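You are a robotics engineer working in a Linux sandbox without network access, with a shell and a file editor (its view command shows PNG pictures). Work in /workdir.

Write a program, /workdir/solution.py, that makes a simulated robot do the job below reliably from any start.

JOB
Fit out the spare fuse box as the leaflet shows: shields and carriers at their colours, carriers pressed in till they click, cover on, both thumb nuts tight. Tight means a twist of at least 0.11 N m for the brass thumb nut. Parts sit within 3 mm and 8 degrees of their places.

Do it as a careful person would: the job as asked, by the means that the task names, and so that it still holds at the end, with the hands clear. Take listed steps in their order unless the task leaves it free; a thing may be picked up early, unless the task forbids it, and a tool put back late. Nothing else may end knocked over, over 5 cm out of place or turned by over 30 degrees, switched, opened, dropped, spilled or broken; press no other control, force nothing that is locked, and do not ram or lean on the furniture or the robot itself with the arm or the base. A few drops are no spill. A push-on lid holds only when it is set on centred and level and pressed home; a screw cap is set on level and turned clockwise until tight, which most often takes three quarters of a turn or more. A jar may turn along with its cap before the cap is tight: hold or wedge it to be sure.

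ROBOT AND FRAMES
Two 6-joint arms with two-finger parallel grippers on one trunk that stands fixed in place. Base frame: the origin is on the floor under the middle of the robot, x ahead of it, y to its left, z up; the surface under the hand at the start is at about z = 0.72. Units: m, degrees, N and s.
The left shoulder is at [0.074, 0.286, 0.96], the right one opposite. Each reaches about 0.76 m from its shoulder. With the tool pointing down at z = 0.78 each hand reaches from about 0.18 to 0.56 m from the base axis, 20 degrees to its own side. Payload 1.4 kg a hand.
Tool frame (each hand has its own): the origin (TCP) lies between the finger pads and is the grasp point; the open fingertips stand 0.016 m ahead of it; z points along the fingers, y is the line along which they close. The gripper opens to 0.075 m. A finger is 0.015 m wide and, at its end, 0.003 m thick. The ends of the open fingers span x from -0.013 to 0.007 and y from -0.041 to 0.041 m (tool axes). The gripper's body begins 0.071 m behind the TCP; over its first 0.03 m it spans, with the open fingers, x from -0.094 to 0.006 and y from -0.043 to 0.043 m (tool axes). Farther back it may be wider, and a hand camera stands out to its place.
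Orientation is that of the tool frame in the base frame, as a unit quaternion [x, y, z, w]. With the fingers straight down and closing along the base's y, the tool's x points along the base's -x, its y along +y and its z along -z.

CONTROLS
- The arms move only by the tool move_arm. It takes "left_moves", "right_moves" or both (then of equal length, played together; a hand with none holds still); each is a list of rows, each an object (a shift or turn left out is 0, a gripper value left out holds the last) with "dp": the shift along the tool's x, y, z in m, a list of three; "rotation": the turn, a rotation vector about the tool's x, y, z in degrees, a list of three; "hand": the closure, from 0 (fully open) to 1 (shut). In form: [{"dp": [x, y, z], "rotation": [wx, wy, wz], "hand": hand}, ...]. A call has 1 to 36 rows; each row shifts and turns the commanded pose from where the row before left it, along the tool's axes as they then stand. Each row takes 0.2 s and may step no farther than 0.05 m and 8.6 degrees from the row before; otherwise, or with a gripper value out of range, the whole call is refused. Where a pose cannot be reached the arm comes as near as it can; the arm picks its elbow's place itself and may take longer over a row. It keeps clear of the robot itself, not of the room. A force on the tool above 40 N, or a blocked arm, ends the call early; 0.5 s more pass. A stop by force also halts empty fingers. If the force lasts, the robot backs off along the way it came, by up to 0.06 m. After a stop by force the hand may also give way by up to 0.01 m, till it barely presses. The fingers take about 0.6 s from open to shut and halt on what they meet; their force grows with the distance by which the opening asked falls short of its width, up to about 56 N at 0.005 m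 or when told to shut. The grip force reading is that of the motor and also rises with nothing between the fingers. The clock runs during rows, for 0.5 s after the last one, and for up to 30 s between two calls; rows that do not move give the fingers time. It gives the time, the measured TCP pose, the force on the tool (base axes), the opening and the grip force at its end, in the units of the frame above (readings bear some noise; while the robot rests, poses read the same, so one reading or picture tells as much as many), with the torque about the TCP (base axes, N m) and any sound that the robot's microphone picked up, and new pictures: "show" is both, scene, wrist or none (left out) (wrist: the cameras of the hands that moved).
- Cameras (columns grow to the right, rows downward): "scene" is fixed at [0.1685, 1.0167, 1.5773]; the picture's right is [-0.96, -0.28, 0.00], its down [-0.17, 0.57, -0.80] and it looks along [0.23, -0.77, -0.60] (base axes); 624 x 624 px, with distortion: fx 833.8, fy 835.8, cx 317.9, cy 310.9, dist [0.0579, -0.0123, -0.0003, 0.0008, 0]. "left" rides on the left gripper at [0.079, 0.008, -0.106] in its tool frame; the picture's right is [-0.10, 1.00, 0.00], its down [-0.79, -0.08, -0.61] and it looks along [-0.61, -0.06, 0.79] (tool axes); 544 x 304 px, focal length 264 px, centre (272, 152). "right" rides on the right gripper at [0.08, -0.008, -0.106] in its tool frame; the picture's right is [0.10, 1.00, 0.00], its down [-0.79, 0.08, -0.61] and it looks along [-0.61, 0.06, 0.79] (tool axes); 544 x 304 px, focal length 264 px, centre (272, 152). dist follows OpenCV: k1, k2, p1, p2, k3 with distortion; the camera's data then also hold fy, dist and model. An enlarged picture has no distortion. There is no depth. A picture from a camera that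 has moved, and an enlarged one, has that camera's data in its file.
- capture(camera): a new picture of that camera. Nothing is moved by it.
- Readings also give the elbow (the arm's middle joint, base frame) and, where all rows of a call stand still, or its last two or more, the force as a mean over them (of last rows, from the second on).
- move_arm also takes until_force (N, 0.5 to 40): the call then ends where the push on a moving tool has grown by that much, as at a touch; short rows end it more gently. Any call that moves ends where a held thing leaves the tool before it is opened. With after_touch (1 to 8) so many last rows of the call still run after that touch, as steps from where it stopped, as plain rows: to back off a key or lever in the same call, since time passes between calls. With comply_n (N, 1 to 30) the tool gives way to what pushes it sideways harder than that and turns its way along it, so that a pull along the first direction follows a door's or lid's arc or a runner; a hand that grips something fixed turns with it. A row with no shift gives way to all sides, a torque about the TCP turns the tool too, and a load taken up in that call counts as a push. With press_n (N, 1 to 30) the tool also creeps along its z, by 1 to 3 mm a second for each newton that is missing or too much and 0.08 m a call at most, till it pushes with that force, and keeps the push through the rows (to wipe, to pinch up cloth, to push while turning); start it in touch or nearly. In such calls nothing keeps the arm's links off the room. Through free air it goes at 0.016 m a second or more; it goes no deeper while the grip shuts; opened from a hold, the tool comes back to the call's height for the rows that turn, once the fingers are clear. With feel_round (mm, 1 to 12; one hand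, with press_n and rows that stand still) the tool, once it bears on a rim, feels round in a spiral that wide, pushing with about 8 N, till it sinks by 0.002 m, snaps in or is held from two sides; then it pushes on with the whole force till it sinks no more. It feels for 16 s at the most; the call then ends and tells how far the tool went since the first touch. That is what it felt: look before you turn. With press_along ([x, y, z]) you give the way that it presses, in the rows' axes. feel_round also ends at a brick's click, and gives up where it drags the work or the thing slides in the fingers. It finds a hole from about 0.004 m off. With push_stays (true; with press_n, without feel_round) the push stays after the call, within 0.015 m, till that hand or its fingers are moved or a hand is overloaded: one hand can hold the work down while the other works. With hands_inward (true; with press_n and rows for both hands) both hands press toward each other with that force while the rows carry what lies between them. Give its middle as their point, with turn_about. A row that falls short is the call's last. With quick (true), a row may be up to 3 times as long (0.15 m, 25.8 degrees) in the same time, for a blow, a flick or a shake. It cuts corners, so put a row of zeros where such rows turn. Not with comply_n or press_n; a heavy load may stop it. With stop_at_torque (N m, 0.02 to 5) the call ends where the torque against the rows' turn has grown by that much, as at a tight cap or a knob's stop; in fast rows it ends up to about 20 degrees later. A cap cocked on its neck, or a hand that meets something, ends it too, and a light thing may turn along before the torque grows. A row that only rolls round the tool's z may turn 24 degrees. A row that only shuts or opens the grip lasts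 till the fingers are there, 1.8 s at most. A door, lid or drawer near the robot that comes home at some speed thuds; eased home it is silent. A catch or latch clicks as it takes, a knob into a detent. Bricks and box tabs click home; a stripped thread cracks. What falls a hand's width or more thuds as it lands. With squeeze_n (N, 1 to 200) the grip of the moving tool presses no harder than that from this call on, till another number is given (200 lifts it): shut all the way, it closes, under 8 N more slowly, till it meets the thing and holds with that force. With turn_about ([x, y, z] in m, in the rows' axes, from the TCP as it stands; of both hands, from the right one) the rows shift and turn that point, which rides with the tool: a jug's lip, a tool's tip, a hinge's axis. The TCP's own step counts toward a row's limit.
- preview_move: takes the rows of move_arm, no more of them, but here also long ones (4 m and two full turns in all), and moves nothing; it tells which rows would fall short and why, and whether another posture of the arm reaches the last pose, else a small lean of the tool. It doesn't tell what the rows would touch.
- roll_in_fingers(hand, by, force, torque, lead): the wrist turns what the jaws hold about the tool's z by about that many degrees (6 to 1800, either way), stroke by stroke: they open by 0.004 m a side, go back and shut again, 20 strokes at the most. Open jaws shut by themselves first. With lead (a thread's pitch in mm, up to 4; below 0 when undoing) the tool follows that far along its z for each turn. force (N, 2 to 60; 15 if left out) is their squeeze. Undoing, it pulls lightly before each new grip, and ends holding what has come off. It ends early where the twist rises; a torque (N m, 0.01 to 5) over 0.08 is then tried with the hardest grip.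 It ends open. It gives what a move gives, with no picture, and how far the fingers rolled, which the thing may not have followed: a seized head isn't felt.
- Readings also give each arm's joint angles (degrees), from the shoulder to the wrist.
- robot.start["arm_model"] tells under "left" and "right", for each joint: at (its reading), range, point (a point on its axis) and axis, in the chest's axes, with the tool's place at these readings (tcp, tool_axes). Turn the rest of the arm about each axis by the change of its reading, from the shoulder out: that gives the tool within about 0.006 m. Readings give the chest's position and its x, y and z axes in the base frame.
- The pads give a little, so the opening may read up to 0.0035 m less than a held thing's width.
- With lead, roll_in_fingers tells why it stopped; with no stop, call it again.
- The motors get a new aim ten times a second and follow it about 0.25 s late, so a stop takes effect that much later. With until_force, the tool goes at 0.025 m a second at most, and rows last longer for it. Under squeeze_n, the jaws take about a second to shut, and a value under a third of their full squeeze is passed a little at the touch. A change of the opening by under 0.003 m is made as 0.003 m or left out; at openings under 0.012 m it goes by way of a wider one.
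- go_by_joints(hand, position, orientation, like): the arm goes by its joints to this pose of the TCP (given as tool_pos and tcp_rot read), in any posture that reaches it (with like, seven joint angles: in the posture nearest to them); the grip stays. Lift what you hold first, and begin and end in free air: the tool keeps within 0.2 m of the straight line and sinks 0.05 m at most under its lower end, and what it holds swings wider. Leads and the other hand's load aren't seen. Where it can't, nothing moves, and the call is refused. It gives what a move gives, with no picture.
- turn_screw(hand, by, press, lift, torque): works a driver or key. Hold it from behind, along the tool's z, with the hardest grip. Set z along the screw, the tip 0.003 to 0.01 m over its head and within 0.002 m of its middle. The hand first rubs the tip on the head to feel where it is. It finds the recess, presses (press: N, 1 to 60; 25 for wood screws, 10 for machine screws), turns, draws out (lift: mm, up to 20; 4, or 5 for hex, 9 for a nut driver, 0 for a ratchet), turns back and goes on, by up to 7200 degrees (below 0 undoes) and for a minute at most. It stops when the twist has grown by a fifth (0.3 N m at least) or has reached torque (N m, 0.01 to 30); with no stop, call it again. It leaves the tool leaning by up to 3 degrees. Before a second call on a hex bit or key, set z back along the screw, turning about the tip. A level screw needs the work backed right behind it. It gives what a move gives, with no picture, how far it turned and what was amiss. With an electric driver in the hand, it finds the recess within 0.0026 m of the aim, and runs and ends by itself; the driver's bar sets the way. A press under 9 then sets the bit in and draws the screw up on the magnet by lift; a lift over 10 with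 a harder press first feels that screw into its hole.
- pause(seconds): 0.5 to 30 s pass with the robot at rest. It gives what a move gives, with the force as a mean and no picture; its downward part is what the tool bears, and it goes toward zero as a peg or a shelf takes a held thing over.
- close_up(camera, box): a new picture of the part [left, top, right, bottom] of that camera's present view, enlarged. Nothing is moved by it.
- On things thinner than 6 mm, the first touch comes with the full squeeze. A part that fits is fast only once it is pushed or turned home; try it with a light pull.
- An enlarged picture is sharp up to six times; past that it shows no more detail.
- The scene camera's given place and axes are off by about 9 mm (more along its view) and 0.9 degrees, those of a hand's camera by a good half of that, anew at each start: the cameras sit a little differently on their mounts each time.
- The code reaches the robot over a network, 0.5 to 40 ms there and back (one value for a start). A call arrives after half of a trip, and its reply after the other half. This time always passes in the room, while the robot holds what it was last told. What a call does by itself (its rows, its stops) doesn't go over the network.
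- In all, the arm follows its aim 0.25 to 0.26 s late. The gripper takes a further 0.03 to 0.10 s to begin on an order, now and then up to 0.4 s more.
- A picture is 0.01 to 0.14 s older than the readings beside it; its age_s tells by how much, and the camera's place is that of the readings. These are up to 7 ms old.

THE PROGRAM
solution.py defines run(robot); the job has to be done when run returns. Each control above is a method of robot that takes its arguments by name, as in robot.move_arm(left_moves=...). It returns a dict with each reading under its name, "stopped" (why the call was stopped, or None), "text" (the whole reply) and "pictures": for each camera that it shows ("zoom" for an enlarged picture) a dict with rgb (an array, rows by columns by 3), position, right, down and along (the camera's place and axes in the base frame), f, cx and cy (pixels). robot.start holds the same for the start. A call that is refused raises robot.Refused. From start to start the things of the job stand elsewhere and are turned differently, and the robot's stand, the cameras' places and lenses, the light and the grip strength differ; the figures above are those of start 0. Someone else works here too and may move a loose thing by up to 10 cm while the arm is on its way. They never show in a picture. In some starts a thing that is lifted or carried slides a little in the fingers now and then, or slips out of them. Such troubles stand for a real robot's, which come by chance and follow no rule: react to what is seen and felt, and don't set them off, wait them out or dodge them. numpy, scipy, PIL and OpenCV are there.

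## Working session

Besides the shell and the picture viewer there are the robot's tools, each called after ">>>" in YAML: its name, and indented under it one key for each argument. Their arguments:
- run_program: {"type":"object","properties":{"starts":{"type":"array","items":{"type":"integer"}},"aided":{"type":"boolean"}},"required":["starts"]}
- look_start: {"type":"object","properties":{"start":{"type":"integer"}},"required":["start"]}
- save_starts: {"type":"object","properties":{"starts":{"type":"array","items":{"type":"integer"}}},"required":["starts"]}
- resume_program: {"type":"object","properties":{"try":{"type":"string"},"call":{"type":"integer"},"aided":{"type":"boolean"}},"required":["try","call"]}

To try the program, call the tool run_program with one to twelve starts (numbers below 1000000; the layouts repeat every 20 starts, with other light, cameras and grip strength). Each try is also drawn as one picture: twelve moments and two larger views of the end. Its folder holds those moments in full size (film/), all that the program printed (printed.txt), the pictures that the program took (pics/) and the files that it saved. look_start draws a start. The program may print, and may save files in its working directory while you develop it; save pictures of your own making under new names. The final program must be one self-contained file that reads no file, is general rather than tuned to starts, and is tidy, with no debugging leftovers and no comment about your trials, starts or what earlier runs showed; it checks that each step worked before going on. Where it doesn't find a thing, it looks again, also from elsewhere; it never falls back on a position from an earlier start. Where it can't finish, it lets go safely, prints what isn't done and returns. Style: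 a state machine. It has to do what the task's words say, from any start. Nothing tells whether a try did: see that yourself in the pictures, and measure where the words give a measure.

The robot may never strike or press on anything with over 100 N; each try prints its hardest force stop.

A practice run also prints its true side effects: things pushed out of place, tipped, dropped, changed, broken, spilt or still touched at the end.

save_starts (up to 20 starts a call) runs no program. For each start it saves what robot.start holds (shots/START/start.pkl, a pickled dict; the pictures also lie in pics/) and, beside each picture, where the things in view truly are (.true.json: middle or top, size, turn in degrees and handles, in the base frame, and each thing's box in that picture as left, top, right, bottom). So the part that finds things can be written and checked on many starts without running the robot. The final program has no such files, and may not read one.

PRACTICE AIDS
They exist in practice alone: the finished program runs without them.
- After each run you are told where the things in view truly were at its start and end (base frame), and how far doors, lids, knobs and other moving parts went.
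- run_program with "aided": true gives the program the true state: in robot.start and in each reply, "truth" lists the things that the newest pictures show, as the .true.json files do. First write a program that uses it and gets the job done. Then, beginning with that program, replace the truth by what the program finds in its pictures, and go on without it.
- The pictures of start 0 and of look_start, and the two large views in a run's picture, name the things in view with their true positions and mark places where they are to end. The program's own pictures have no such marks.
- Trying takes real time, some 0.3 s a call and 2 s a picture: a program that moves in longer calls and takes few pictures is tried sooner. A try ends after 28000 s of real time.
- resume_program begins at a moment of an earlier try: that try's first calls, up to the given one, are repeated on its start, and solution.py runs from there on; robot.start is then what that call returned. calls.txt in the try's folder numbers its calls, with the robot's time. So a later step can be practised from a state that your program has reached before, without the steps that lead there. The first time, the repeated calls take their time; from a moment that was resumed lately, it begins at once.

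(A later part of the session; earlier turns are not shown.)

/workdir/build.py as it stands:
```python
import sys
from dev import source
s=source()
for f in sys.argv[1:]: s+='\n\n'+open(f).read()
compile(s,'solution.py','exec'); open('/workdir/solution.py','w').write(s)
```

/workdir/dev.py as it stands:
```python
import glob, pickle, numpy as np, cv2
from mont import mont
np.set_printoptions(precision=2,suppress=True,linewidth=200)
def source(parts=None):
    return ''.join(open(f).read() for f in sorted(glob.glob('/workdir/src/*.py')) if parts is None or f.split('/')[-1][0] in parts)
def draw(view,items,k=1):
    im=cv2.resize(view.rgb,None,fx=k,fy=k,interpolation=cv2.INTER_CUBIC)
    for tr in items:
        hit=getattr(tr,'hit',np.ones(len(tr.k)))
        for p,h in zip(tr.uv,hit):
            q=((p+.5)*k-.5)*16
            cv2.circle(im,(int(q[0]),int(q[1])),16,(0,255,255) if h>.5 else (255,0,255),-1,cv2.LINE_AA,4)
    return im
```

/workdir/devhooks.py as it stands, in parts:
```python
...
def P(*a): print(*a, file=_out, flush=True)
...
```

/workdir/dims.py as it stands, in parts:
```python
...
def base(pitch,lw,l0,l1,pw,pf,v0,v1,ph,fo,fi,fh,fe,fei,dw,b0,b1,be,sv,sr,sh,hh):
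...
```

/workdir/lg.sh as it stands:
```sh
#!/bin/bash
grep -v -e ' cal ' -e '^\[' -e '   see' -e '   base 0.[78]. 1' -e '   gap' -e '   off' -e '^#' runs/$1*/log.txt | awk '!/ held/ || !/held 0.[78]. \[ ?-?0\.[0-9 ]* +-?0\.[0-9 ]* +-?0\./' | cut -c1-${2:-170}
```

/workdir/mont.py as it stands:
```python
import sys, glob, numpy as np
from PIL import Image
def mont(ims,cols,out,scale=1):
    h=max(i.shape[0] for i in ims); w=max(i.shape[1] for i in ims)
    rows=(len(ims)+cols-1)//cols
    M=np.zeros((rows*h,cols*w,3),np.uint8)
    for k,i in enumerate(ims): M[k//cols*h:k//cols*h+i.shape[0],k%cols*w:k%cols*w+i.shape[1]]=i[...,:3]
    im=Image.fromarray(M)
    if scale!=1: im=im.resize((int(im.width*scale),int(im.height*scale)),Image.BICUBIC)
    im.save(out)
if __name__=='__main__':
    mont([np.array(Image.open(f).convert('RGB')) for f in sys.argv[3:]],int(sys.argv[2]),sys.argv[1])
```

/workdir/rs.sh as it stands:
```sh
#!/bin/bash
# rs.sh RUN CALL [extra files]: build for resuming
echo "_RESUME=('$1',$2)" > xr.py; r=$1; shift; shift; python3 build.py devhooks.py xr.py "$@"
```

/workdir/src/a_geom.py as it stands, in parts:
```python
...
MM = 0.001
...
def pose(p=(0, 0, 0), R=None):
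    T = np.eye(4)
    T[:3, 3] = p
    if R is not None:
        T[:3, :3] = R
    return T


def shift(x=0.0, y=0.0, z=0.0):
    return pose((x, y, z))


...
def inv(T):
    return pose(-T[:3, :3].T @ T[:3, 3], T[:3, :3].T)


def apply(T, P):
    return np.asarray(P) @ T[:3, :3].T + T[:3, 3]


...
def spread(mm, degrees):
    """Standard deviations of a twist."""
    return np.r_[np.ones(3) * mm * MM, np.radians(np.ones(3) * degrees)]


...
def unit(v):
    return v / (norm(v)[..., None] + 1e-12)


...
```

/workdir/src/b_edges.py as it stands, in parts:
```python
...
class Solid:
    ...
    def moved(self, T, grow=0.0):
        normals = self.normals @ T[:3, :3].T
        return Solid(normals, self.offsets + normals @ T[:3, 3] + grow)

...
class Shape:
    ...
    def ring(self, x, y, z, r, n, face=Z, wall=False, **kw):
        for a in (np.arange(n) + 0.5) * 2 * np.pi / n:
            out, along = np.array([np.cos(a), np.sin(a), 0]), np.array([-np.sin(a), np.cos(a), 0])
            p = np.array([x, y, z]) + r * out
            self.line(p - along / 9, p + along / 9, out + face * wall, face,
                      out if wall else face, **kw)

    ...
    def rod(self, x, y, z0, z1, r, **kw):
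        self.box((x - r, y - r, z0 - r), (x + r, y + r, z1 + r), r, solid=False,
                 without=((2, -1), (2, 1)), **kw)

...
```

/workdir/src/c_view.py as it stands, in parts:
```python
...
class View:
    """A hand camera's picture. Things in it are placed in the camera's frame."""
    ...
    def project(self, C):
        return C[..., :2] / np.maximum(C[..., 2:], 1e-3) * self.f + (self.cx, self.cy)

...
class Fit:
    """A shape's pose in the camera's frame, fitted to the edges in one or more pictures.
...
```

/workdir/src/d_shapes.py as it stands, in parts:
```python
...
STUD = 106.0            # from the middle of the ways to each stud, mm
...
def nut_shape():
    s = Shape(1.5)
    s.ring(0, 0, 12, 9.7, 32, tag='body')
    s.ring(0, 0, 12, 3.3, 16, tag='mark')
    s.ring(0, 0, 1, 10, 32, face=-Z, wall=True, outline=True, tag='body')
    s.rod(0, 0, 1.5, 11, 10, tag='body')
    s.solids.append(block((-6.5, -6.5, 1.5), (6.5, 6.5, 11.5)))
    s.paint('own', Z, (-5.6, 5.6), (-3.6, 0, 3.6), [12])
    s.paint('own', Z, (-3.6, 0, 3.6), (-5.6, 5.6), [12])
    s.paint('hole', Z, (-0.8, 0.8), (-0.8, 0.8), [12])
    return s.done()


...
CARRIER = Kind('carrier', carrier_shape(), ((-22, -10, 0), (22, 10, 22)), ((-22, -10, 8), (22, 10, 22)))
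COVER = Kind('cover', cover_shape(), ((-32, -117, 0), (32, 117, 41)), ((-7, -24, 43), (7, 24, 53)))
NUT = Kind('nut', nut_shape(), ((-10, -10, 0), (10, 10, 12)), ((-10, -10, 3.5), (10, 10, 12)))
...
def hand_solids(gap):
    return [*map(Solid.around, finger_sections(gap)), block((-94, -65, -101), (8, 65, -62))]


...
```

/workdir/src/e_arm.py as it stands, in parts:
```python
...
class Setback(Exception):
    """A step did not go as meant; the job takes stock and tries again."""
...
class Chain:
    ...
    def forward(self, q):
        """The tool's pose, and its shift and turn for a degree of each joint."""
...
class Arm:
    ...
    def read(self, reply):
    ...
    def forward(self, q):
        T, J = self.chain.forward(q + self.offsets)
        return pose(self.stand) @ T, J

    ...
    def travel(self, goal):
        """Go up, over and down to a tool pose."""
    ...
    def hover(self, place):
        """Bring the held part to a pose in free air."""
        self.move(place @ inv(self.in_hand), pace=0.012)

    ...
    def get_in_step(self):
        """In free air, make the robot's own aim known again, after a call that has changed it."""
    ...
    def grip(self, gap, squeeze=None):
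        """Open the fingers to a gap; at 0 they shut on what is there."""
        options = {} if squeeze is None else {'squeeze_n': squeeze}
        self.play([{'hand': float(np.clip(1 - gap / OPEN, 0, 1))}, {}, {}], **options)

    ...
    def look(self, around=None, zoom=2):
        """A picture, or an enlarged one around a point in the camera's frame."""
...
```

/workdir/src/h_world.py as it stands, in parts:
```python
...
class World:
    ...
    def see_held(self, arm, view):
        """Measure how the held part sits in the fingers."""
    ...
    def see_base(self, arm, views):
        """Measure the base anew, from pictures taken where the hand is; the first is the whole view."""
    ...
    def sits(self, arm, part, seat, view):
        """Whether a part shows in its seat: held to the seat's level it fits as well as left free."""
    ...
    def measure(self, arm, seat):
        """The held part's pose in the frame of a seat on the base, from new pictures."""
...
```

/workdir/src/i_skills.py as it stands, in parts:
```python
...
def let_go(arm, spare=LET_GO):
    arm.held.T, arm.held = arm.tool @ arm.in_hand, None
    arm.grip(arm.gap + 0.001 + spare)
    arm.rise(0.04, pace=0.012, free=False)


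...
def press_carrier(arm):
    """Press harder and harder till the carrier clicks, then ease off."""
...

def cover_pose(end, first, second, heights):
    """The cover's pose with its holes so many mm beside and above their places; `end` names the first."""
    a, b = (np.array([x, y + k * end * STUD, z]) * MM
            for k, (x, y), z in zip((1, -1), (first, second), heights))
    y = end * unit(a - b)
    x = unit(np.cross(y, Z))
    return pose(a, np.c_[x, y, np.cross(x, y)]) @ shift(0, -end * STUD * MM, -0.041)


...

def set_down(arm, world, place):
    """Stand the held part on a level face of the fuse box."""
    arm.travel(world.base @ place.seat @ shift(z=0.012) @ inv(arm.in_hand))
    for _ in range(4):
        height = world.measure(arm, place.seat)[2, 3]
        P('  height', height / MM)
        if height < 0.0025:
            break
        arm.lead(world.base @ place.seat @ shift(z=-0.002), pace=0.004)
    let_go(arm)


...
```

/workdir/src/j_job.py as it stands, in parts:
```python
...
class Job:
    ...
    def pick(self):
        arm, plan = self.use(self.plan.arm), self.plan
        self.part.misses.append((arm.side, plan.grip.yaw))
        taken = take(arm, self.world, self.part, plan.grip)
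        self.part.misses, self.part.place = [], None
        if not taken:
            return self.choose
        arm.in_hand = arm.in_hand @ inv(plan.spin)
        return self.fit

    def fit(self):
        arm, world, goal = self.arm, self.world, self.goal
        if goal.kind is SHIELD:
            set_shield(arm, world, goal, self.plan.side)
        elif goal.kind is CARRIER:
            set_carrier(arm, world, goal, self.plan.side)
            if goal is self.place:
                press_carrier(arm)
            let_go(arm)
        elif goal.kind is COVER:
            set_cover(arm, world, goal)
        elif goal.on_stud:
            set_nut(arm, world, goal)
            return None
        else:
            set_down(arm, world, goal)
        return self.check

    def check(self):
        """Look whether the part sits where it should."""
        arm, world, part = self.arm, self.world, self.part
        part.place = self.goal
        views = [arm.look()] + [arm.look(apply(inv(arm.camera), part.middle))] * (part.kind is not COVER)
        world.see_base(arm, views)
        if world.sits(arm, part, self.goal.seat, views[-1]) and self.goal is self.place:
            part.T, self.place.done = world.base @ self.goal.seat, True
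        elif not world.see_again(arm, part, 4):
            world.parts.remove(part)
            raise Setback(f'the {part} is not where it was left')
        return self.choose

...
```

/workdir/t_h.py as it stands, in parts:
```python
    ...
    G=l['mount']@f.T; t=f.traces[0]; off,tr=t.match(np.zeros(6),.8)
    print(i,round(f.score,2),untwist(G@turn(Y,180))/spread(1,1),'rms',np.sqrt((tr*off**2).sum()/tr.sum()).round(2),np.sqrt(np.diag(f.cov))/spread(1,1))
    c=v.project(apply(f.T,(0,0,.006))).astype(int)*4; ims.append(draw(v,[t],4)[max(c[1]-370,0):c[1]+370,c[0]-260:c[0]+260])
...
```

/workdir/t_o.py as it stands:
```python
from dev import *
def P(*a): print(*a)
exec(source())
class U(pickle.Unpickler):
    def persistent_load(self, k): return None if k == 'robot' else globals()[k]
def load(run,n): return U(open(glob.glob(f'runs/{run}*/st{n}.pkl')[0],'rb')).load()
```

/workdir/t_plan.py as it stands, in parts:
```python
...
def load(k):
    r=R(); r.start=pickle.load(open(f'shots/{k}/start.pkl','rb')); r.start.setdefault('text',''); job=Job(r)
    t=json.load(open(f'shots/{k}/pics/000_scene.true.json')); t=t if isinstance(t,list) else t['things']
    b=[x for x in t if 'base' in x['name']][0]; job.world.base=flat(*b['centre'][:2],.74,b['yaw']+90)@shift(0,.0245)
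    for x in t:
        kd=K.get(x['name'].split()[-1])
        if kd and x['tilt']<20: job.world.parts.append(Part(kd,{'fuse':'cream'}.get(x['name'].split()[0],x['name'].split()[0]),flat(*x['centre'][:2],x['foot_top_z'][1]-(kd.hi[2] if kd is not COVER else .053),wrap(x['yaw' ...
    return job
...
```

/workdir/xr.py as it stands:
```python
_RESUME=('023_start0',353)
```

```bash
cd /workdir && python3 - <<'E'
p='src/j_job.py'; s=open(p).read()
s=s.replace('''            if goal is self.place:
                press_carrier(arm)
            let_go(arm)
''','''            if goal is self.place:
                press_carrier(arm)
                if not arm.clicked and world.measure(arm, goal.seat)[2, 3] > 0.003:
                    raise Setback(f'the {goal} does not click')
            let_go(arm)
''')
s=s.replace('''        if world.sits(arm, part, self.goal.seat, views[-1]) and self.goal is self.place:''','''        if (world.sits(arm, part, self.goal.seat, views[-1]) or part.kind is CARRIER) and self.goal is self.place:''')
open(p,'w').write(s)
E
cat > x2.py <<'E'
def _prep(job):
    for a in job.arms: a.clicked=False; a.lag.x[6:]=0; a.get_in_step()
E
./rs.sh 024_start0 469 x2.py
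```

```text
(no output)
```

>>> resume_program:
  try: "024_start0"
  call: 469
  aided: true

```text
start 0: the program ran to its end; ended at 760 s after 60 calls; force stops 0; side effects: fb cover is still touched; picture: runs/026_start0/film.png
truly, at the start (base frame, m): six-way fuse base middle [0.458, -0.039, 0.755], turned -93.0 degrees; green fuse shield middle [0.462, 0.261, 0.73], turned -15.0 degrees; red fuse shield middle [0.384, 0.347, 0.73], turned -89.0 degrees; yellow fuse shield middle [0.473, 0.208, 0.73], turned -89.0 degrees; blue fuse shield middle [0.387, 0.207, 0.73], turned -89.0 degrees; white fuse shield middle [0.47, 0.348, 0.73], turned -89.0 degrees; white fuse shield middle [0.385, 0.277, 0.73], turned -89.0 degrees; fuse cover middle [0.565, 0.28, 0.75], turned -89.0 degrees; green fuse carrier middle [0.396, -0.405, 0.745], turned -90.0 degrees; red fuse carrier middle [0.482, -0.265, 0.745], turned -90.0 degrees; yellow fuse carrier middle [0.396, -0.265, 0.745], turned -90.0 degrees; blue fuse carrier middle [0.482, -0.335, 0.745], turned -90.0 degrees; white fuse carrier middle [0.396, -0.335, 0.745], turned -90.0 degrees; white fuse carrier middle [0.482, -0.405, 0.745], turned -90.0 degrees; brass thumb nut middle [0.539, -0.269, 0.73], turned -51.0 degrees; brass thumb nut middle [0.568, -0.375, 0.73], turned -90.0 degrees
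truly, at the end (base frame, m): six-way fuse base middle [0.459, -0.039, 0.755], turned -93.0 degrees; green fuse shield middle [0.464, 0.065, 0.746], turned -93.0 degrees; red fuse shield middle [0.462, 0.033, 0.746], turned -93.0 degrees; yellow fuse shield middle [0.461, 0.002, 0.746], turned 87.0 degrees; blue fuse shield middle [0.459, -0.031, 0.746], turned -93.0 degrees; white fuse shield middle [0.456, -0.095, 0.746], turned -93.0 degrees; white fuse shield middle [0.457, -0.062, 0.746], turned -93.0 degrees; fuse cover middle [0.46, -0.015, 0.792], turned -93.0 degrees; yellow fuse carrier middle [0.461, 0.001, 0.754], turned -93.0 degrees; blue fuse carrier middle [0.459, -0.03, 0.755], turned -94.0 degrees; white fuse carrier middle [0.458, -0.061, 0.754], turned -94.0 degrees; white fuse carrier middle [0.456, -0.095, 0.754], turned -93.0 degrees; brass thumb nut middle [0.539, -0.269, 0.73], turned -51.0 degrees; brass thumb nut middle [0.568, -0.375, 0.73], turned -90.0 degrees; fuse carrier tray middle [0.488, -0.335, 0.731], turned -90.0 degrees; fuse shield tray middle [0.477, 0.279, 0.728], turned -89.0 degrees
fit: the base is not clearly seen
```

```bash
cd /workdir && ./lg.sh 026 | grep -v -e 'push [0-9]* .*\] $'
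```

```text
@ call 471
== white carrier -> white carrier in way 1 right 1.3 0 10 1
  blade hover [-9.03  4.68 17.65] [-12.11   0.76   0.25]
  blade hover [-4.7  -0.22  4.1 ] [-11.95  -0.03  -0.12]
  blade sweep [ 1.62 -0.29 -0.97] [-12.22   0.8    0.33]
  blade upright [-0.14  2.37 -9.27] [-0.12  0.72  0.26]
  push 21 [ 0.49  0.41 16.62] snap
  sits white carrier 0.75 0.82 [ 0.28 -1.35  0.    0.01  0.04  0.08] [-4.16 -2.26  4.84 -1.29  2.43  0.9 ]
@ call 504
== cream cover -> cream cover left 1.3 180 20 0
   base 0.67 2 47 [ 0.26  1.8   1.22 -0.16  0.02  0.1 ]
  holes [-4.38 -2.9  50.05] [-5.77 -2.88 47.57] [ 0.67  0.71 -0.37]
   base 0.69 2 43 [1.52 1.12 1.59 0.   0.05 0.18]
  holes [-3.18 -0.1  50.33] [-3.95 -0.1  49.06] [ 0.34  0.65 -0.21]
  holes [-2.63  1.36 56.04] [-3.8   1.38 58.29] [-0.61  0.42 -0.32]
   base 0.61 3 50 [-0.86 -0.98  5.93  0.48 -0.19 -1.53]
  holes [-3.68  0.52 49.12] [ 1.54  0.6  51.68] [-0.7   0.35  1.41]
   base 0.64 3 32 [-0.33 -0.11  1.58 -0.11 -0.07  0.74]
  holes [ 2.2  -0.14 58.07] [-0.54 -0.12 58.16] [-0.02  0.04 -0.74]
   base 0.50 2 92 [-0.25 -0.52 -6.03  0.54  0.22 -0.48]
!! the base is not clearly seen
```

```bash
cd /workdir && cat > show.py <<'E'
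from dev import *
import sys
L=pickle.load(open(glob.glob(f'runs/{sys.argv[1]}*/log.pkl')[0],'rb')); idx=[int(a) for a in sys.argv[3:]]
print(len(L))
ims=[cv2.resize(L[i]['pic']['rgb'],(544,304),interpolation=cv2.INTER_AREA) for i in idx]
mont(ims,int(sys.argv[2]),'v/a.png')
E
python3 show.py 026 2 -10 -7 -6 -1
```

```text
25
```

View /workdir/v/a.png

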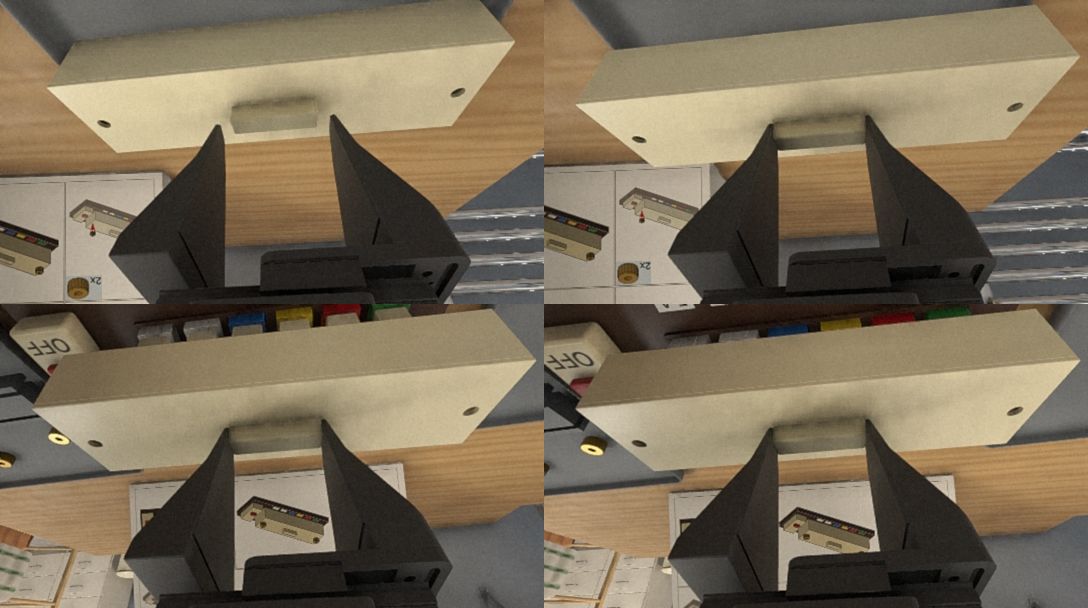

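```bash
cd /workdir && python3 - <<'E'
p='src/i_skills.py'; s=open(p).read()
a=s.index('def cover_pose('); b=s.index('def set_down(')
s=s[:a]+'''def raster(arm, point, length, pitch):
    """The ends of strokes over a point, in mm: along the arm's reach, and creeping across it."""
    out = unit((point - arm.chain.points[0])[:2])
    across = np.array([-out[1], out[0]])
    lines = (0, 0, -1, -2, -3, -2, -1, 0, 1, 2, 3, 4, 3, 2, 1, 0, -1, -2, -3, -4, -5)
    return [np.zeros(2)] + [out * length * (-1) ** k + across * pitch * n for k, n in enumerate(lines)]


def cover_pose(first, second):
    """The cover's pose with its holes so many mm off their places; the first is by the switch."""
    a, b = (np.add(off, (0, y, 41)) * MM for off, y in ((first, -STUD), (second, STUD)))
    y = unit(b - a)
    x = unit(np.cross(y, Z))
    return pose(a, np.c_[x, y, np.cross(x, y)]) @ shift(0, STUD * MM, -0.041)


def set_cover(arm, world):
    """Lower the cover round the studs, slide one hole onto its stud and then the other.

    The cover hides the base, so it is the cover's sinking that tells when a stud is through.
    """
    def lead(first, second, pace):
        arm.lead(world.base @ cover_pose(first, second), pace=pace)
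        E = inv(world.base) @ arm.tool @ arm.in_hand
        P('  holes', np.array(first), np.array(second), *[apply(E, (0, y * MM, 0.041)) / MM - (0, y, 41) for y in (-STUD, STUD)])
        return [apply(E, (0, y * MM, 0))[2] / MM for y in (-STUD, STUD)]

    arm.travel(world.base @ shift(z=0.062) @ inv(arm.in_hand))
    world.see_held(arm, arm.look())
    arm.hover(world.base @ shift(z=0.055))
    for heights in ((40, 40), (24, 30), (15, 24)):
        if max(np.subtract(lead(heights[0] * Z, heights[1] * Z, 0.005), heights)) > 6:
            raise Setback('the cover meets something on its way down')
    world.see_held(arm, arm.look())
    for x, y in raster(arm, world.base[:3, 3], 7, 1.5):
        if lead((x, y, 3), (x, y, 15), 0.0015)[0] < 8:
            break
    else:
        raise Setback('the cover does not find the first stud')
    for x in (0, 6, -6, 9, -9, 12, -12):
        if max(lead((0, 0, 1), (x, 0, 3), 0.0015)) < 8:
            break
    else:
        raise Setback('the cover does not find the second stud')
    for x in (0, 2, -2):
        if max(lead((x, 0, -5), (x, 0, -5), 0.003)) < 2:
            break
    let_go(arm)


'''+s[b:]
open(p,'w').write(s)
p='src/j_job.py'; s=open(p).read()
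s=s.replace("set_cover(arm, world, goal)","set_cover(arm, world)")
s=s.replace('''        self.part.misses.append((arm.side, plan.grip.yaw))
''','''        if self.part.kind is COVER:
            arm.travel(self.world.base @ shift(z=0.02) @ plan.spin @ plan.grip.T)
            self.world.see_base(arm, [arm.look()])
        self.part.misses.append((arm.side, plan.grip.yaw))
''')
open(p,'w').write(s)
p='src/h_world.py'; s=open(p).read()
s=s.replace('''        views = [arm.look()]
        if arm.held.kind is not COVER:
            views.append(arm.look(apply(inv(arm.mount), (0, 0, 0.022))))
        self.see_held(arm, views[-1])
        self.see_base(arm, views)
''','''        near = arm.look(apply(inv(arm.mount), (0, 0, 0.022)))
        self.see_held(arm, near)
        self.see_base(arm, [arm.look(), near])
''')
open(p,'w').write(s)
E
./rs.sh 026_start0 504
```

```text
(no output)
```

>>> resume_program:
  try: "026_start0"
  call: 504
  aided: true

```text
start 0: the program ran to its end; ended at 855 s after 74 calls; force stops 0; side effects: none; picture: runs/027_start0/film.png
truly, at the start (base frame, m): six-way fuse base middle [0.458, -0.039, 0.755], turned -93.0 degrees; green fuse shield middle [0.462, 0.261, 0.73], turned -15.0 degrees; red fuse shield middle [0.384, 0.347, 0.73], turned -89.0 degrees; yellow fuse shield middle [0.473, 0.208, 0.73], turned -89.0 degrees; blue fuse shield middle [0.387, 0.207, 0.73], turned -89.0 degrees; white fuse shield middle [0.47, 0.348, 0.73], turned -89.0 degrees; white fuse shield middle [0.385, 0.277, 0.73], turned -89.0 degrees; fuse cover middle [0.565, 0.28, 0.75], turned -89.0 degrees; green fuse carrier middle [0.396, -0.405, 0.745], turned -90.0 degrees; red fuse carrier middle [0.482, -0.265,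 0.745], turned -90.0 degrees; yellow fuse carrier middle [0.396, -0.265, 0.745], turned -90.0 degrees; blue fuse carrier middle [0.482, -0.335, 0.745], turned -90.0 degrees; white fuse carrier middle [0.396, -0.335, 0.745], turned -90.0 degrees; white fuse carrier middle [0.482, -0.405, 0.745], turned -90.0 degrees; brass thumb nut middle [0.539, -0.269, 0.73], turned -51.0 degrees; brass thumb nut middle [0.568, -0.375, 0.73], turned -90.0 degrees
truly, at the end (base frame, m): six-way fuse base middle [0.459, -0.039, 0.755], turned -93.0 degrees; fuse cover middle [0.46, -0.015, 0.766], turned -93.0 degrees; brass thumb nut middle [0.539, -0.269, 0.73], turned -51.0 degrees; brass thumb nut middle [0.464, 0.056, 0.787], turned -94.0 degrees; fuse shield tray middle [0.477, 0.279, 0.728], turned -89.0 degrees; fuse carrier tray middle [0.488, -0.335, 0.731], turned -90.0 degrees; fuse box leaflet middle [0.783, -0.07, 0.853], turned -93.0 degrees
pick: the fingers do not get down to the brass nut
choose: no arm can bring a part for the brass nut
choose: no arm can bring a part for the brass nut
```

```bash
cd /workdir && ./lg.sh 027 | grep -v -e 'push [0-9]* .*\] $'
```

```text
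@ call 504
== cream cover -> cream cover left 1.3 180 20 0
  holes [ 0.  0. 40.] [ 0.  0. 40.] [-1.5  -0.41 37.69] [-1.27 -0.41 38.43]
  holes [ 0.  0. 24.] [ 0.  0. 30.] [ 0.1   1.29 22.16] [-0.14  1.21 27.91]
  holes [ 0.  0. 15.] [ 0.  0. 24.] [ 0.72  1.62 13.25] [ 0.2   1.44 22.05]
  holes [0. 0. 3.] [ 0.  0. 15.] [0.58 0.83 3.86] [-0.18  0.6  13.82]
  holes [0 0 1] [0 0 3] [1.54 1.51 2.98] [1.01 1.5  5.03]
  holes [ 0  0 -5] [ 0  0 -5] [0.84 0.36 0.62] [0.2  0.36 0.01]
   base 0.67 2 20 [ 1.43  2.06  0.65  0.33 -0.   -0.09]
  sits cream cover 0.74 0.81 [ 1.82 -1.72  0.22 -0.35 -0.45  0.4 ] [ 0.97 -1.05  1.41 -0.21 -0.44  0.52]
@ call 531
== brass nut -> brass nut right 1.4 0 28 0
   held 0.81 [ 2.22  0.07 -1.11 -0.33 -3.16 -0.  ]
  height 8.133261817491192
  height -0.4076046153862478
   base 0.72 2 20 [ 0.71 -0.25  1.42  0.06 -0.01 -0.04]
  sits brass nut 0.76 0.77 [ 0.03  0.52  0.02 -0.   -0.1  -0.13] [-0.33  0.44  0.64 -0.29 -1.63 -1.17]
@ call 559
== brass nut -> brass nut left 1.3 30 0 0
!! the fingers do not get down to the brass nut
@ call 577
!! no arm can bring a part for the brass nut
@ call 578
!! no arm can bring a part for the brass nut
```

```bash
cd /workdir && awk '/@ call 531/{f=1} f' runs/027_start0/log.txt | grep -e see -e off -e gap | cut -c1-130; python3 show.py 027 2 -10 -9 -7 -1
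```

```text
   see brass nut 0.81 [-0.45  0.31  0.51 -0.07 -0.33  0.  ]
   off [-2.55 -0.04 46.33]
   see brass nut 0.74 [ 0.25 -0.39 -0.96 -0.28 -0.27  0.  ]
   off [-0.81 -0.96 14.82]
   see brass nut 0.75 [-1.33  0.21  0.93 -0.3   2.02  0.  ]
   off [-0.73 -1.56 -2.11]
   see brass nut 0.74 [-1.05 -0.19  0.38  0.7   0.95 -0.  ]
   off [ 3.05 -2.81  1.44]
   see brass nut 0.74 [-0.36 -0.28  0.27  0.22  0.42 -0.  ]
   off [ 1.56 -1.24  1.58]
   see brass nut 0.74 [ 0.51 -0.2  -0.21  0.14  0.01  0.  ]
   off [ 0.5  -0.79  1.03]
   gap 0.0189 0.02 41.7
   see brass nut 0.76 [-0.61 -0.1   0.62 -0.41 -1.24  0.  ]
   see brass nut 0.79 [-0.51 -0.58 -7.01 -1.99  0.92 -0.03]
   off [ 1.86 -2.6  61.13]
   see brass nut 0.81 [ 0.81  2.41 -2.09  1.17  0.39 -0.  ]
   off [-0.76 -0.51 17.18]
   see brass nut 0.73 [-0.63 -0.61  0.21  0.62  0.05  0.  ]
   off [ 2.07 -2.37  2.01]
   see brass nut 0.72 [-0.76 -0.73 -0.54  0.65 -0.31 -0.  ]
   off [ 2.36 -0.4   3.01]
   see brass nut 0.73 [ 1.37 -0.37  1.34  0.23  0.17  0.  ]
   off [ 2.3  -0.24  2.25]
   see brass nut 0.75 [-1.58  0.18 -1.04 -0.44  0.29  0.  ]
   off [ 3.14 -1.59  2.35]
   see brass nut 0.72 [ 1.7   0.29  1.06  0.43 -0.69 -0.01]
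   off [ 2.8  -1.38  2.2 ]
30
```

View /workdir/v/a.png

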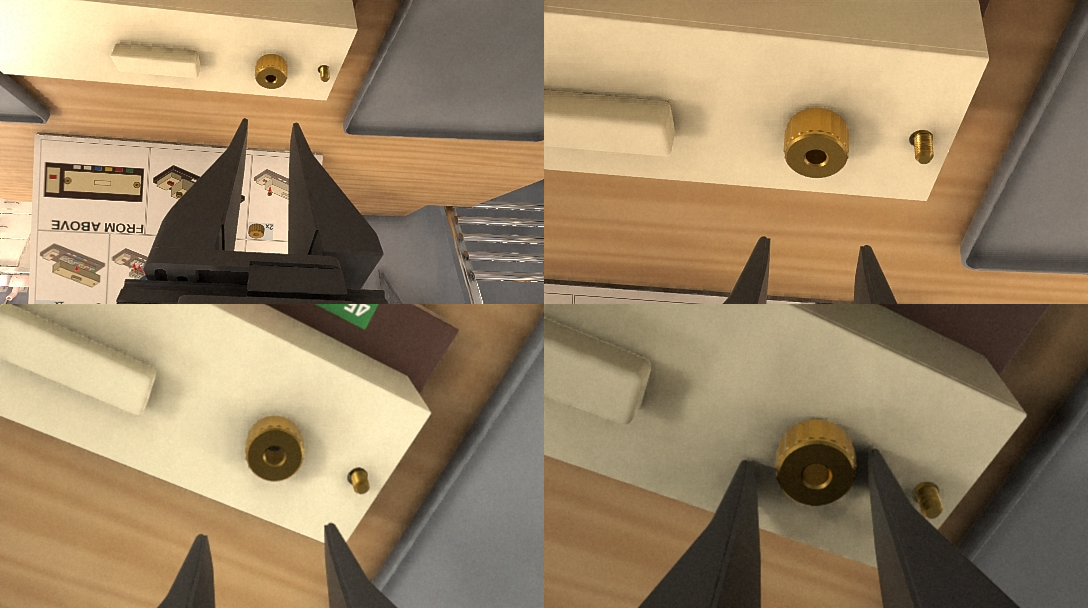

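```bash
cd /workdir && cat > t1.py <<'E'
from t_o import *
for n in (531,559,577):
    j=load('027',n); print(n,j.world.base[:3,3]*1000,[p.T[:3,3]*1000 for p in j.world.parts if p.kind in (NUT,COVER)])
for a in j.arms: print(a.offsets,a.stand*1000,a.lag.x[:12])
M=pickle.load(open(glob.glob(f'runs/027*/mov.pkl')[0],'rb'))
for i,m in enumerate(M[-10:]):
    d=m['path'][-1]-m['q0']; e=m['q']-m['path'][-1]
    print(d.round(1),'err',e,(m['J']@e)[:3]*1000,'lag',m['aim']-m['q'], j.left.forward(m['q'])[0][2,3].round(4))
E
python3 t1.py
```

```text
531 [452.05 -16.51 739.9 ] [array([ 546.01, -383.67,  722.25]), array([ 519.54, -277.35,  721.37]), array([452.05, -16.51, 739.9 ])]
559 [452.14 -17.23 741.71] [array([458.49,  52.7 , 783.3 ]), array([ 519.54, -277.35,  721.37]), array([452.14, -17.23, 741.71])]
577 [452.14 -17.23 741.71] [array([459.17,  53.18, 775.16]), array([ 519.54, -277.35,  721.37]), array([452.14, -17.23, 741.71])]
[ 0.97 -0.16  1.56  1.87 -1.06  1.11] [11.88  8.59  0.  ] [ 0.    0.05 -0.03 -0.14  0.09  0.03  0.04 -0.29  0.1  -0.2   0.03 -0.03]
[-1.27 -0.29  0.79 -2.07  2.33 -1.54] [-22.88  12.13   0.  ] [ 0.01  0.12  0.03  0.02  0.15  0.15 -0.16 -0.28 -0.23  0.02 -0.03 -0.13]
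[ 55.5  46.3 -47.2  -0.1   0.8  80.3] err [ 0.09 -0.15 -0.49  0.1   0.27 -0.  ] [ 1.82 -1.    3.05] lag [ 0.04  1.37 -0.94  0.46  0.33  0.59] 0.8553
[-0.8  1.9  7.6 -9.1 -2.4 -0.8] err [-0.12 -0.12  0.08 -0.02  0.11 -0.01] [0.66 1.08 0.54] lag [-0.38  1.32  0.31 -0.65 -0.78 -0.62] 0.8103
[ 0.2  2.3 -0.5 -1.   0.8  0.1] err [ 0.05 -0.17 -0.24 -0.28 -0.12 -0.06] [ 2.19 -2.01  2.25] lag [ 0.13  1.41 -1.17 -0.38  0.69 -0.02] 0.7953
[ 0.3  0.4 -0.3  0.9  0.7  0.4] err [-0.07  0.09 -0.75  0.59 -0.06 -0.06] [ 1.36 -0.22  2.47] lag [ 0.25  1.2  -0.57  0.06  0.65  0.65] 0.7958
[ 0.5 -0.2  1.  -0.7  0.8  0.4] err [-0.38 -0.46  0.01 -0.36 -0.4  -0.04] [3.54 0.21 3.63] lag [ 0.56 -1.3   0.56 -0.33  1.01  0.65] 0.7964
[ 0.4  1.1 -1.5  1.5  0.5  0.1] err [-0.16  0.11 -0.53  0.21 -0.02 -0.17] [2.07 0.37 1.3 ] lag [ 0.46  1.16 -0.58  0.31  0.7   0.1 ] 0.7954
[ 0.  -0.3  1.3 -0.7 -0.5  0. ] err [-0.17  0.   -0.88  0.17  0.28 -0.03] [ 4.58 -0.02  3.3 ] lag [ 0.16 -1.78  1.52 -0.82 -0.9   0.  ] 0.7964
[ 0.3 -0.3  1.1 -0.5  0.4  0.2] err [-0.19 -0.11 -0.36 -0.1  -0.16 -0.17] [ 2.87 -0.3   2.33] lag [ 0.53 -1.67  1.16 -0.59  0.81  0.79] 0.7965
[-0.  -2.7 -6.4  9.1 -0.   0. ] err [-0.14 -0.09 -0.42  0.15 -0.12 -0.09] [ 1.75 -0.01  2.56] lag [ 0.18 -1.67 -0.48  0.32  0.12  0.09] 0.849
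[ -0.    0.2 -11.8  11.6  -0.    0. ] err [-0.06 -0.09  0.14  0.05  0.02 -0.01] [-0.29  0.79  0.15] lag [ 0.1   1.41 -1.14  0.46 -0.01  0.01] 0.8992
```

```bash
cd /workdir && cat > t1.py <<'E'
from t_o import *
L=pickle.load(open(glob.glob('runs/027*/log.pkl')[0],'rb'))
j=load('027',577); nuts=[p for p in j.world.parts if p.kind is NUT]; j0=load('027',531); n0=[p for p in j0.world.parts if p.kind is NUT][0]
ims=[]
for i,T in ((7,n0.T),(11,n0.T),(21,nuts[0].T),(23,nuts[0].T),(24,nuts[0].T),(29,nuts[0].T)):
    v=View(L[i]['pic']); g=inv(L[i]['camera'])@T
    hid=[s.moved(inv(L[i]['mount']),0.0005) for s in hand_solids(L[i]['gap'])]
    f=Fit([v],NUT.shape,g,np.r_[spread(5,2)[:5],.001],hid,3,6); c=v.project(apply(f.T,(0,0,.006))).astype(int)
    print(i,v.rgb.shape,f.score.round(2),(L[i]['camera']@f.T)[:3,3]*1000)
    k=3; im=draw(v,f.traces,k); r=60
    ims.append(im[max(0,c[1]-r)*k:(c[1]+r)*k,(c[0]-r)*k:(c[0]+r)*k])
mont(ims,3,'v/a.png')
E
python3 t1.py
```

```text
Traceback (most recent call last):
  File "/workdir/t1.py", line 9, in <module>
    print(i,v.rgb.shape,f.score.round(2),(L[i]['camera']@f.T)[:3,3]*1000)
                        ^^^^^^^^^^^^^
AttributeError: 'float' object has no attribute 'round'
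```

View /workdir/v/a.png

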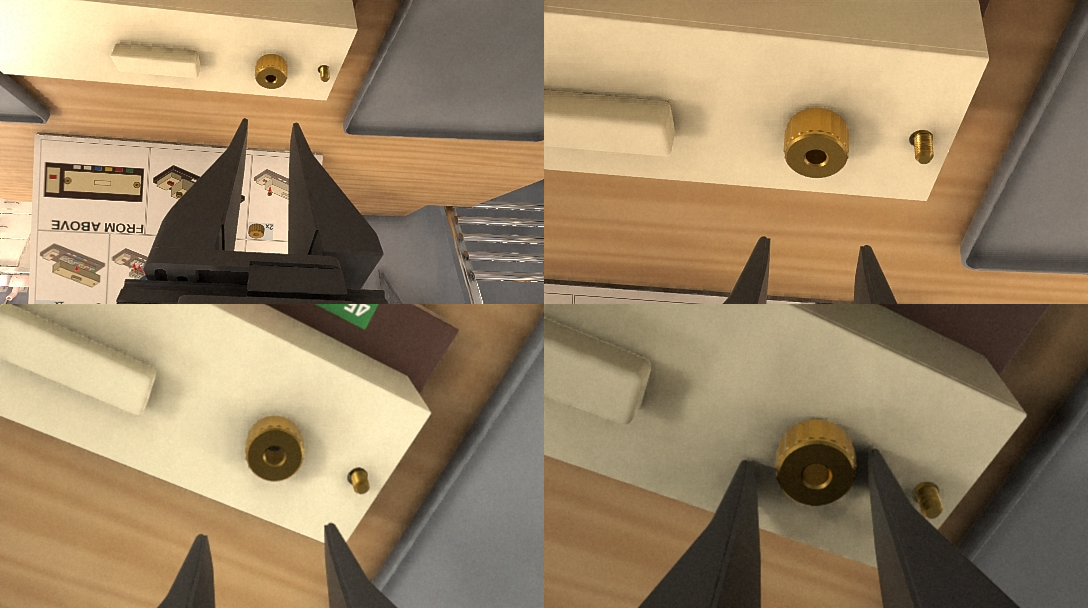

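```bash
cd /workdir && python3 - <<'E'
s=open('t1.py').read()
s=s.replace("f.score.round(2)","round(f.score,2)").replace("for i,T in ((7,n0.T),(11,n0.T),(21,nuts[0].T),(23,nuts[0].T),(24,nuts[0].T),(29,nuts[0].T)):","print([(i,int(l['zoom']),l['side'][0]) for i,l in enumerate(L)])\nfor i,T in ((9,n0.T),(14,n0.T),(21,nuts[0].T),(23,nuts[0].T),(24,nuts[0].T),(29,nuts[0].T)):")
open('t1.py','w').write(s)
E
python3 t1.py
```

```text
[(0, 0, 'l'), (1, 0, 'l'), (2, 0, 'l'), (3, 0, 'l'), (4, 0, 'l'), (5, 0, 'l'), (6, 0, 'l'), (7, 0, 'l'), (8, 1, 'l'), (9, 1, 'r'), (10, 1, 'r'), (11, 1, 'r'), (12, 1, 'r'), (13, 1, 'r'), (14, 1, 'r'), (15, 1, 'r'), (16, 1, 'r'), (17, 0, 'r'), (18, 1, 'r'), (19, 0, 'r'), (20, 0, 'r'), (21, 1, 'r'), (22, 1, 'r'), (23, 1, 'l'), (24, 1, 'l'), (25, 1, 'l'), (26, 1, 'l'), (27, 1, 'l'), (28, 1, 'l'), (29, 1, 'l')]
9 (304, 544, 3) 0.81 [ 545.64 -383.36  722.7 ]
14 (304, 544, 3) 0.75 [ 544.34 -384.05  722.75]
21 (304, 544, 3) 0.77 [458.04  52.76 783.67]
23 (304, 544, 3) 0.77 [456.97  52.11 778.05]
24 (304, 544, 3) 0.76 [456.71  53.71 777.39]
29 (304, 544, 3) 0.7 [456.04  51.93 779.08]
```

View /workdir/v/a.png

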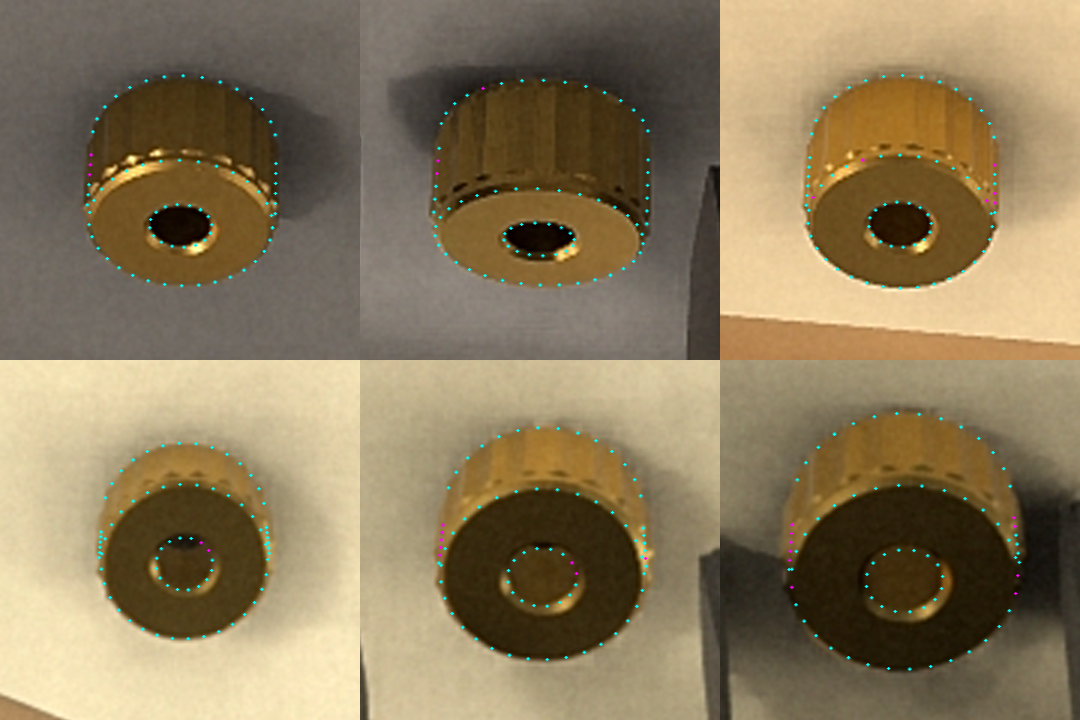

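```bash
cd /workdir && python3 - <<'E'
p='src/d_shapes.py'; s=open(p).read()
s=s.replace("s.ring(0, 0, 12, 9.7, 32, tag='body')","s.ring(0, 0, 12, 9.3, 32, tag='body')").replace("s.ring(0, 0, 12, 3.3, 16, tag='mark')","s.ring(0, 0, 12, 3.4, 16, tag='mark')").replace("s.rod(0, 0, 1.5, 11, 10, tag='body')","s.rod(0, 0, 1, 11, 10, step=0.9, tag='body')")
open(p,'w').write(s)
E
cat >> t1.py <<'E'
cv=[p for p in j.world.parts if p.kind is COVER][0]
for i in (17,18,20,21,23,24,29):
    v=View(L[i]['pic']); g=inv(L[i]['camera'])@cv.T
    hid=[s.moved(inv(L[i]['mount']),0.0005) for s in hand_solids(L[i]['gap'])]
    f=Fit([v],COVER.shape,g,spread(5,.5),hid,3,6); print(i,round(f.score,2),f.count,(L[i]['camera']@f.T)[:3,3]*1000+(0,0,41),np.sqrt(np.diag(f.cov))/spread(1,1))
E
python3 t1.py | tail -13
```

```text
9 (304, 544, 3) 0.77 [ 544.58 -383.5   723.99]
14 (304, 544, 3) 0.79 [ 542.52 -384.37  724.07]
21 (304, 544, 3) 0.77 [456.51  52.74 785.49]
23 (304, 544, 3) 0.79 [455.7   51.56 782.14]
24 (304, 544, 3) 0.78 [455.44  53.09 780.71]
29 (304, 544, 3) 0.68 [455.15  51.58 781.3 ]
17 0.8 203 [451.88 -17.03 781.26] [0.3  0.11 0.19 0.16 0.13 0.21]
18 0.79 120 [452.17 -17.42 780.64] [0.29 0.09 0.19 0.13 0.1  0.18]
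20 0.8 175 [453.04 -17.98 782.25] [0.38 0.14 0.3  0.22 0.19 0.23]
21 0.79 138 [453.55 -17.82 781.81] [0.3  0.12 0.27 0.18 0.12 0.17]
23 0.79 147 [450.59 -18.72 778.69] [0.22 0.17 0.43 0.24 0.13 0.11]
24 0.79 123 [450.47 -17.29 778.52] [0.25 0.16 0.38 0.23 0.12 0.13]
29 0.78 106 [449.66 -19.24 780.2 ] [0.27 0.16 0.39 0.23 0.12 0.13]
```

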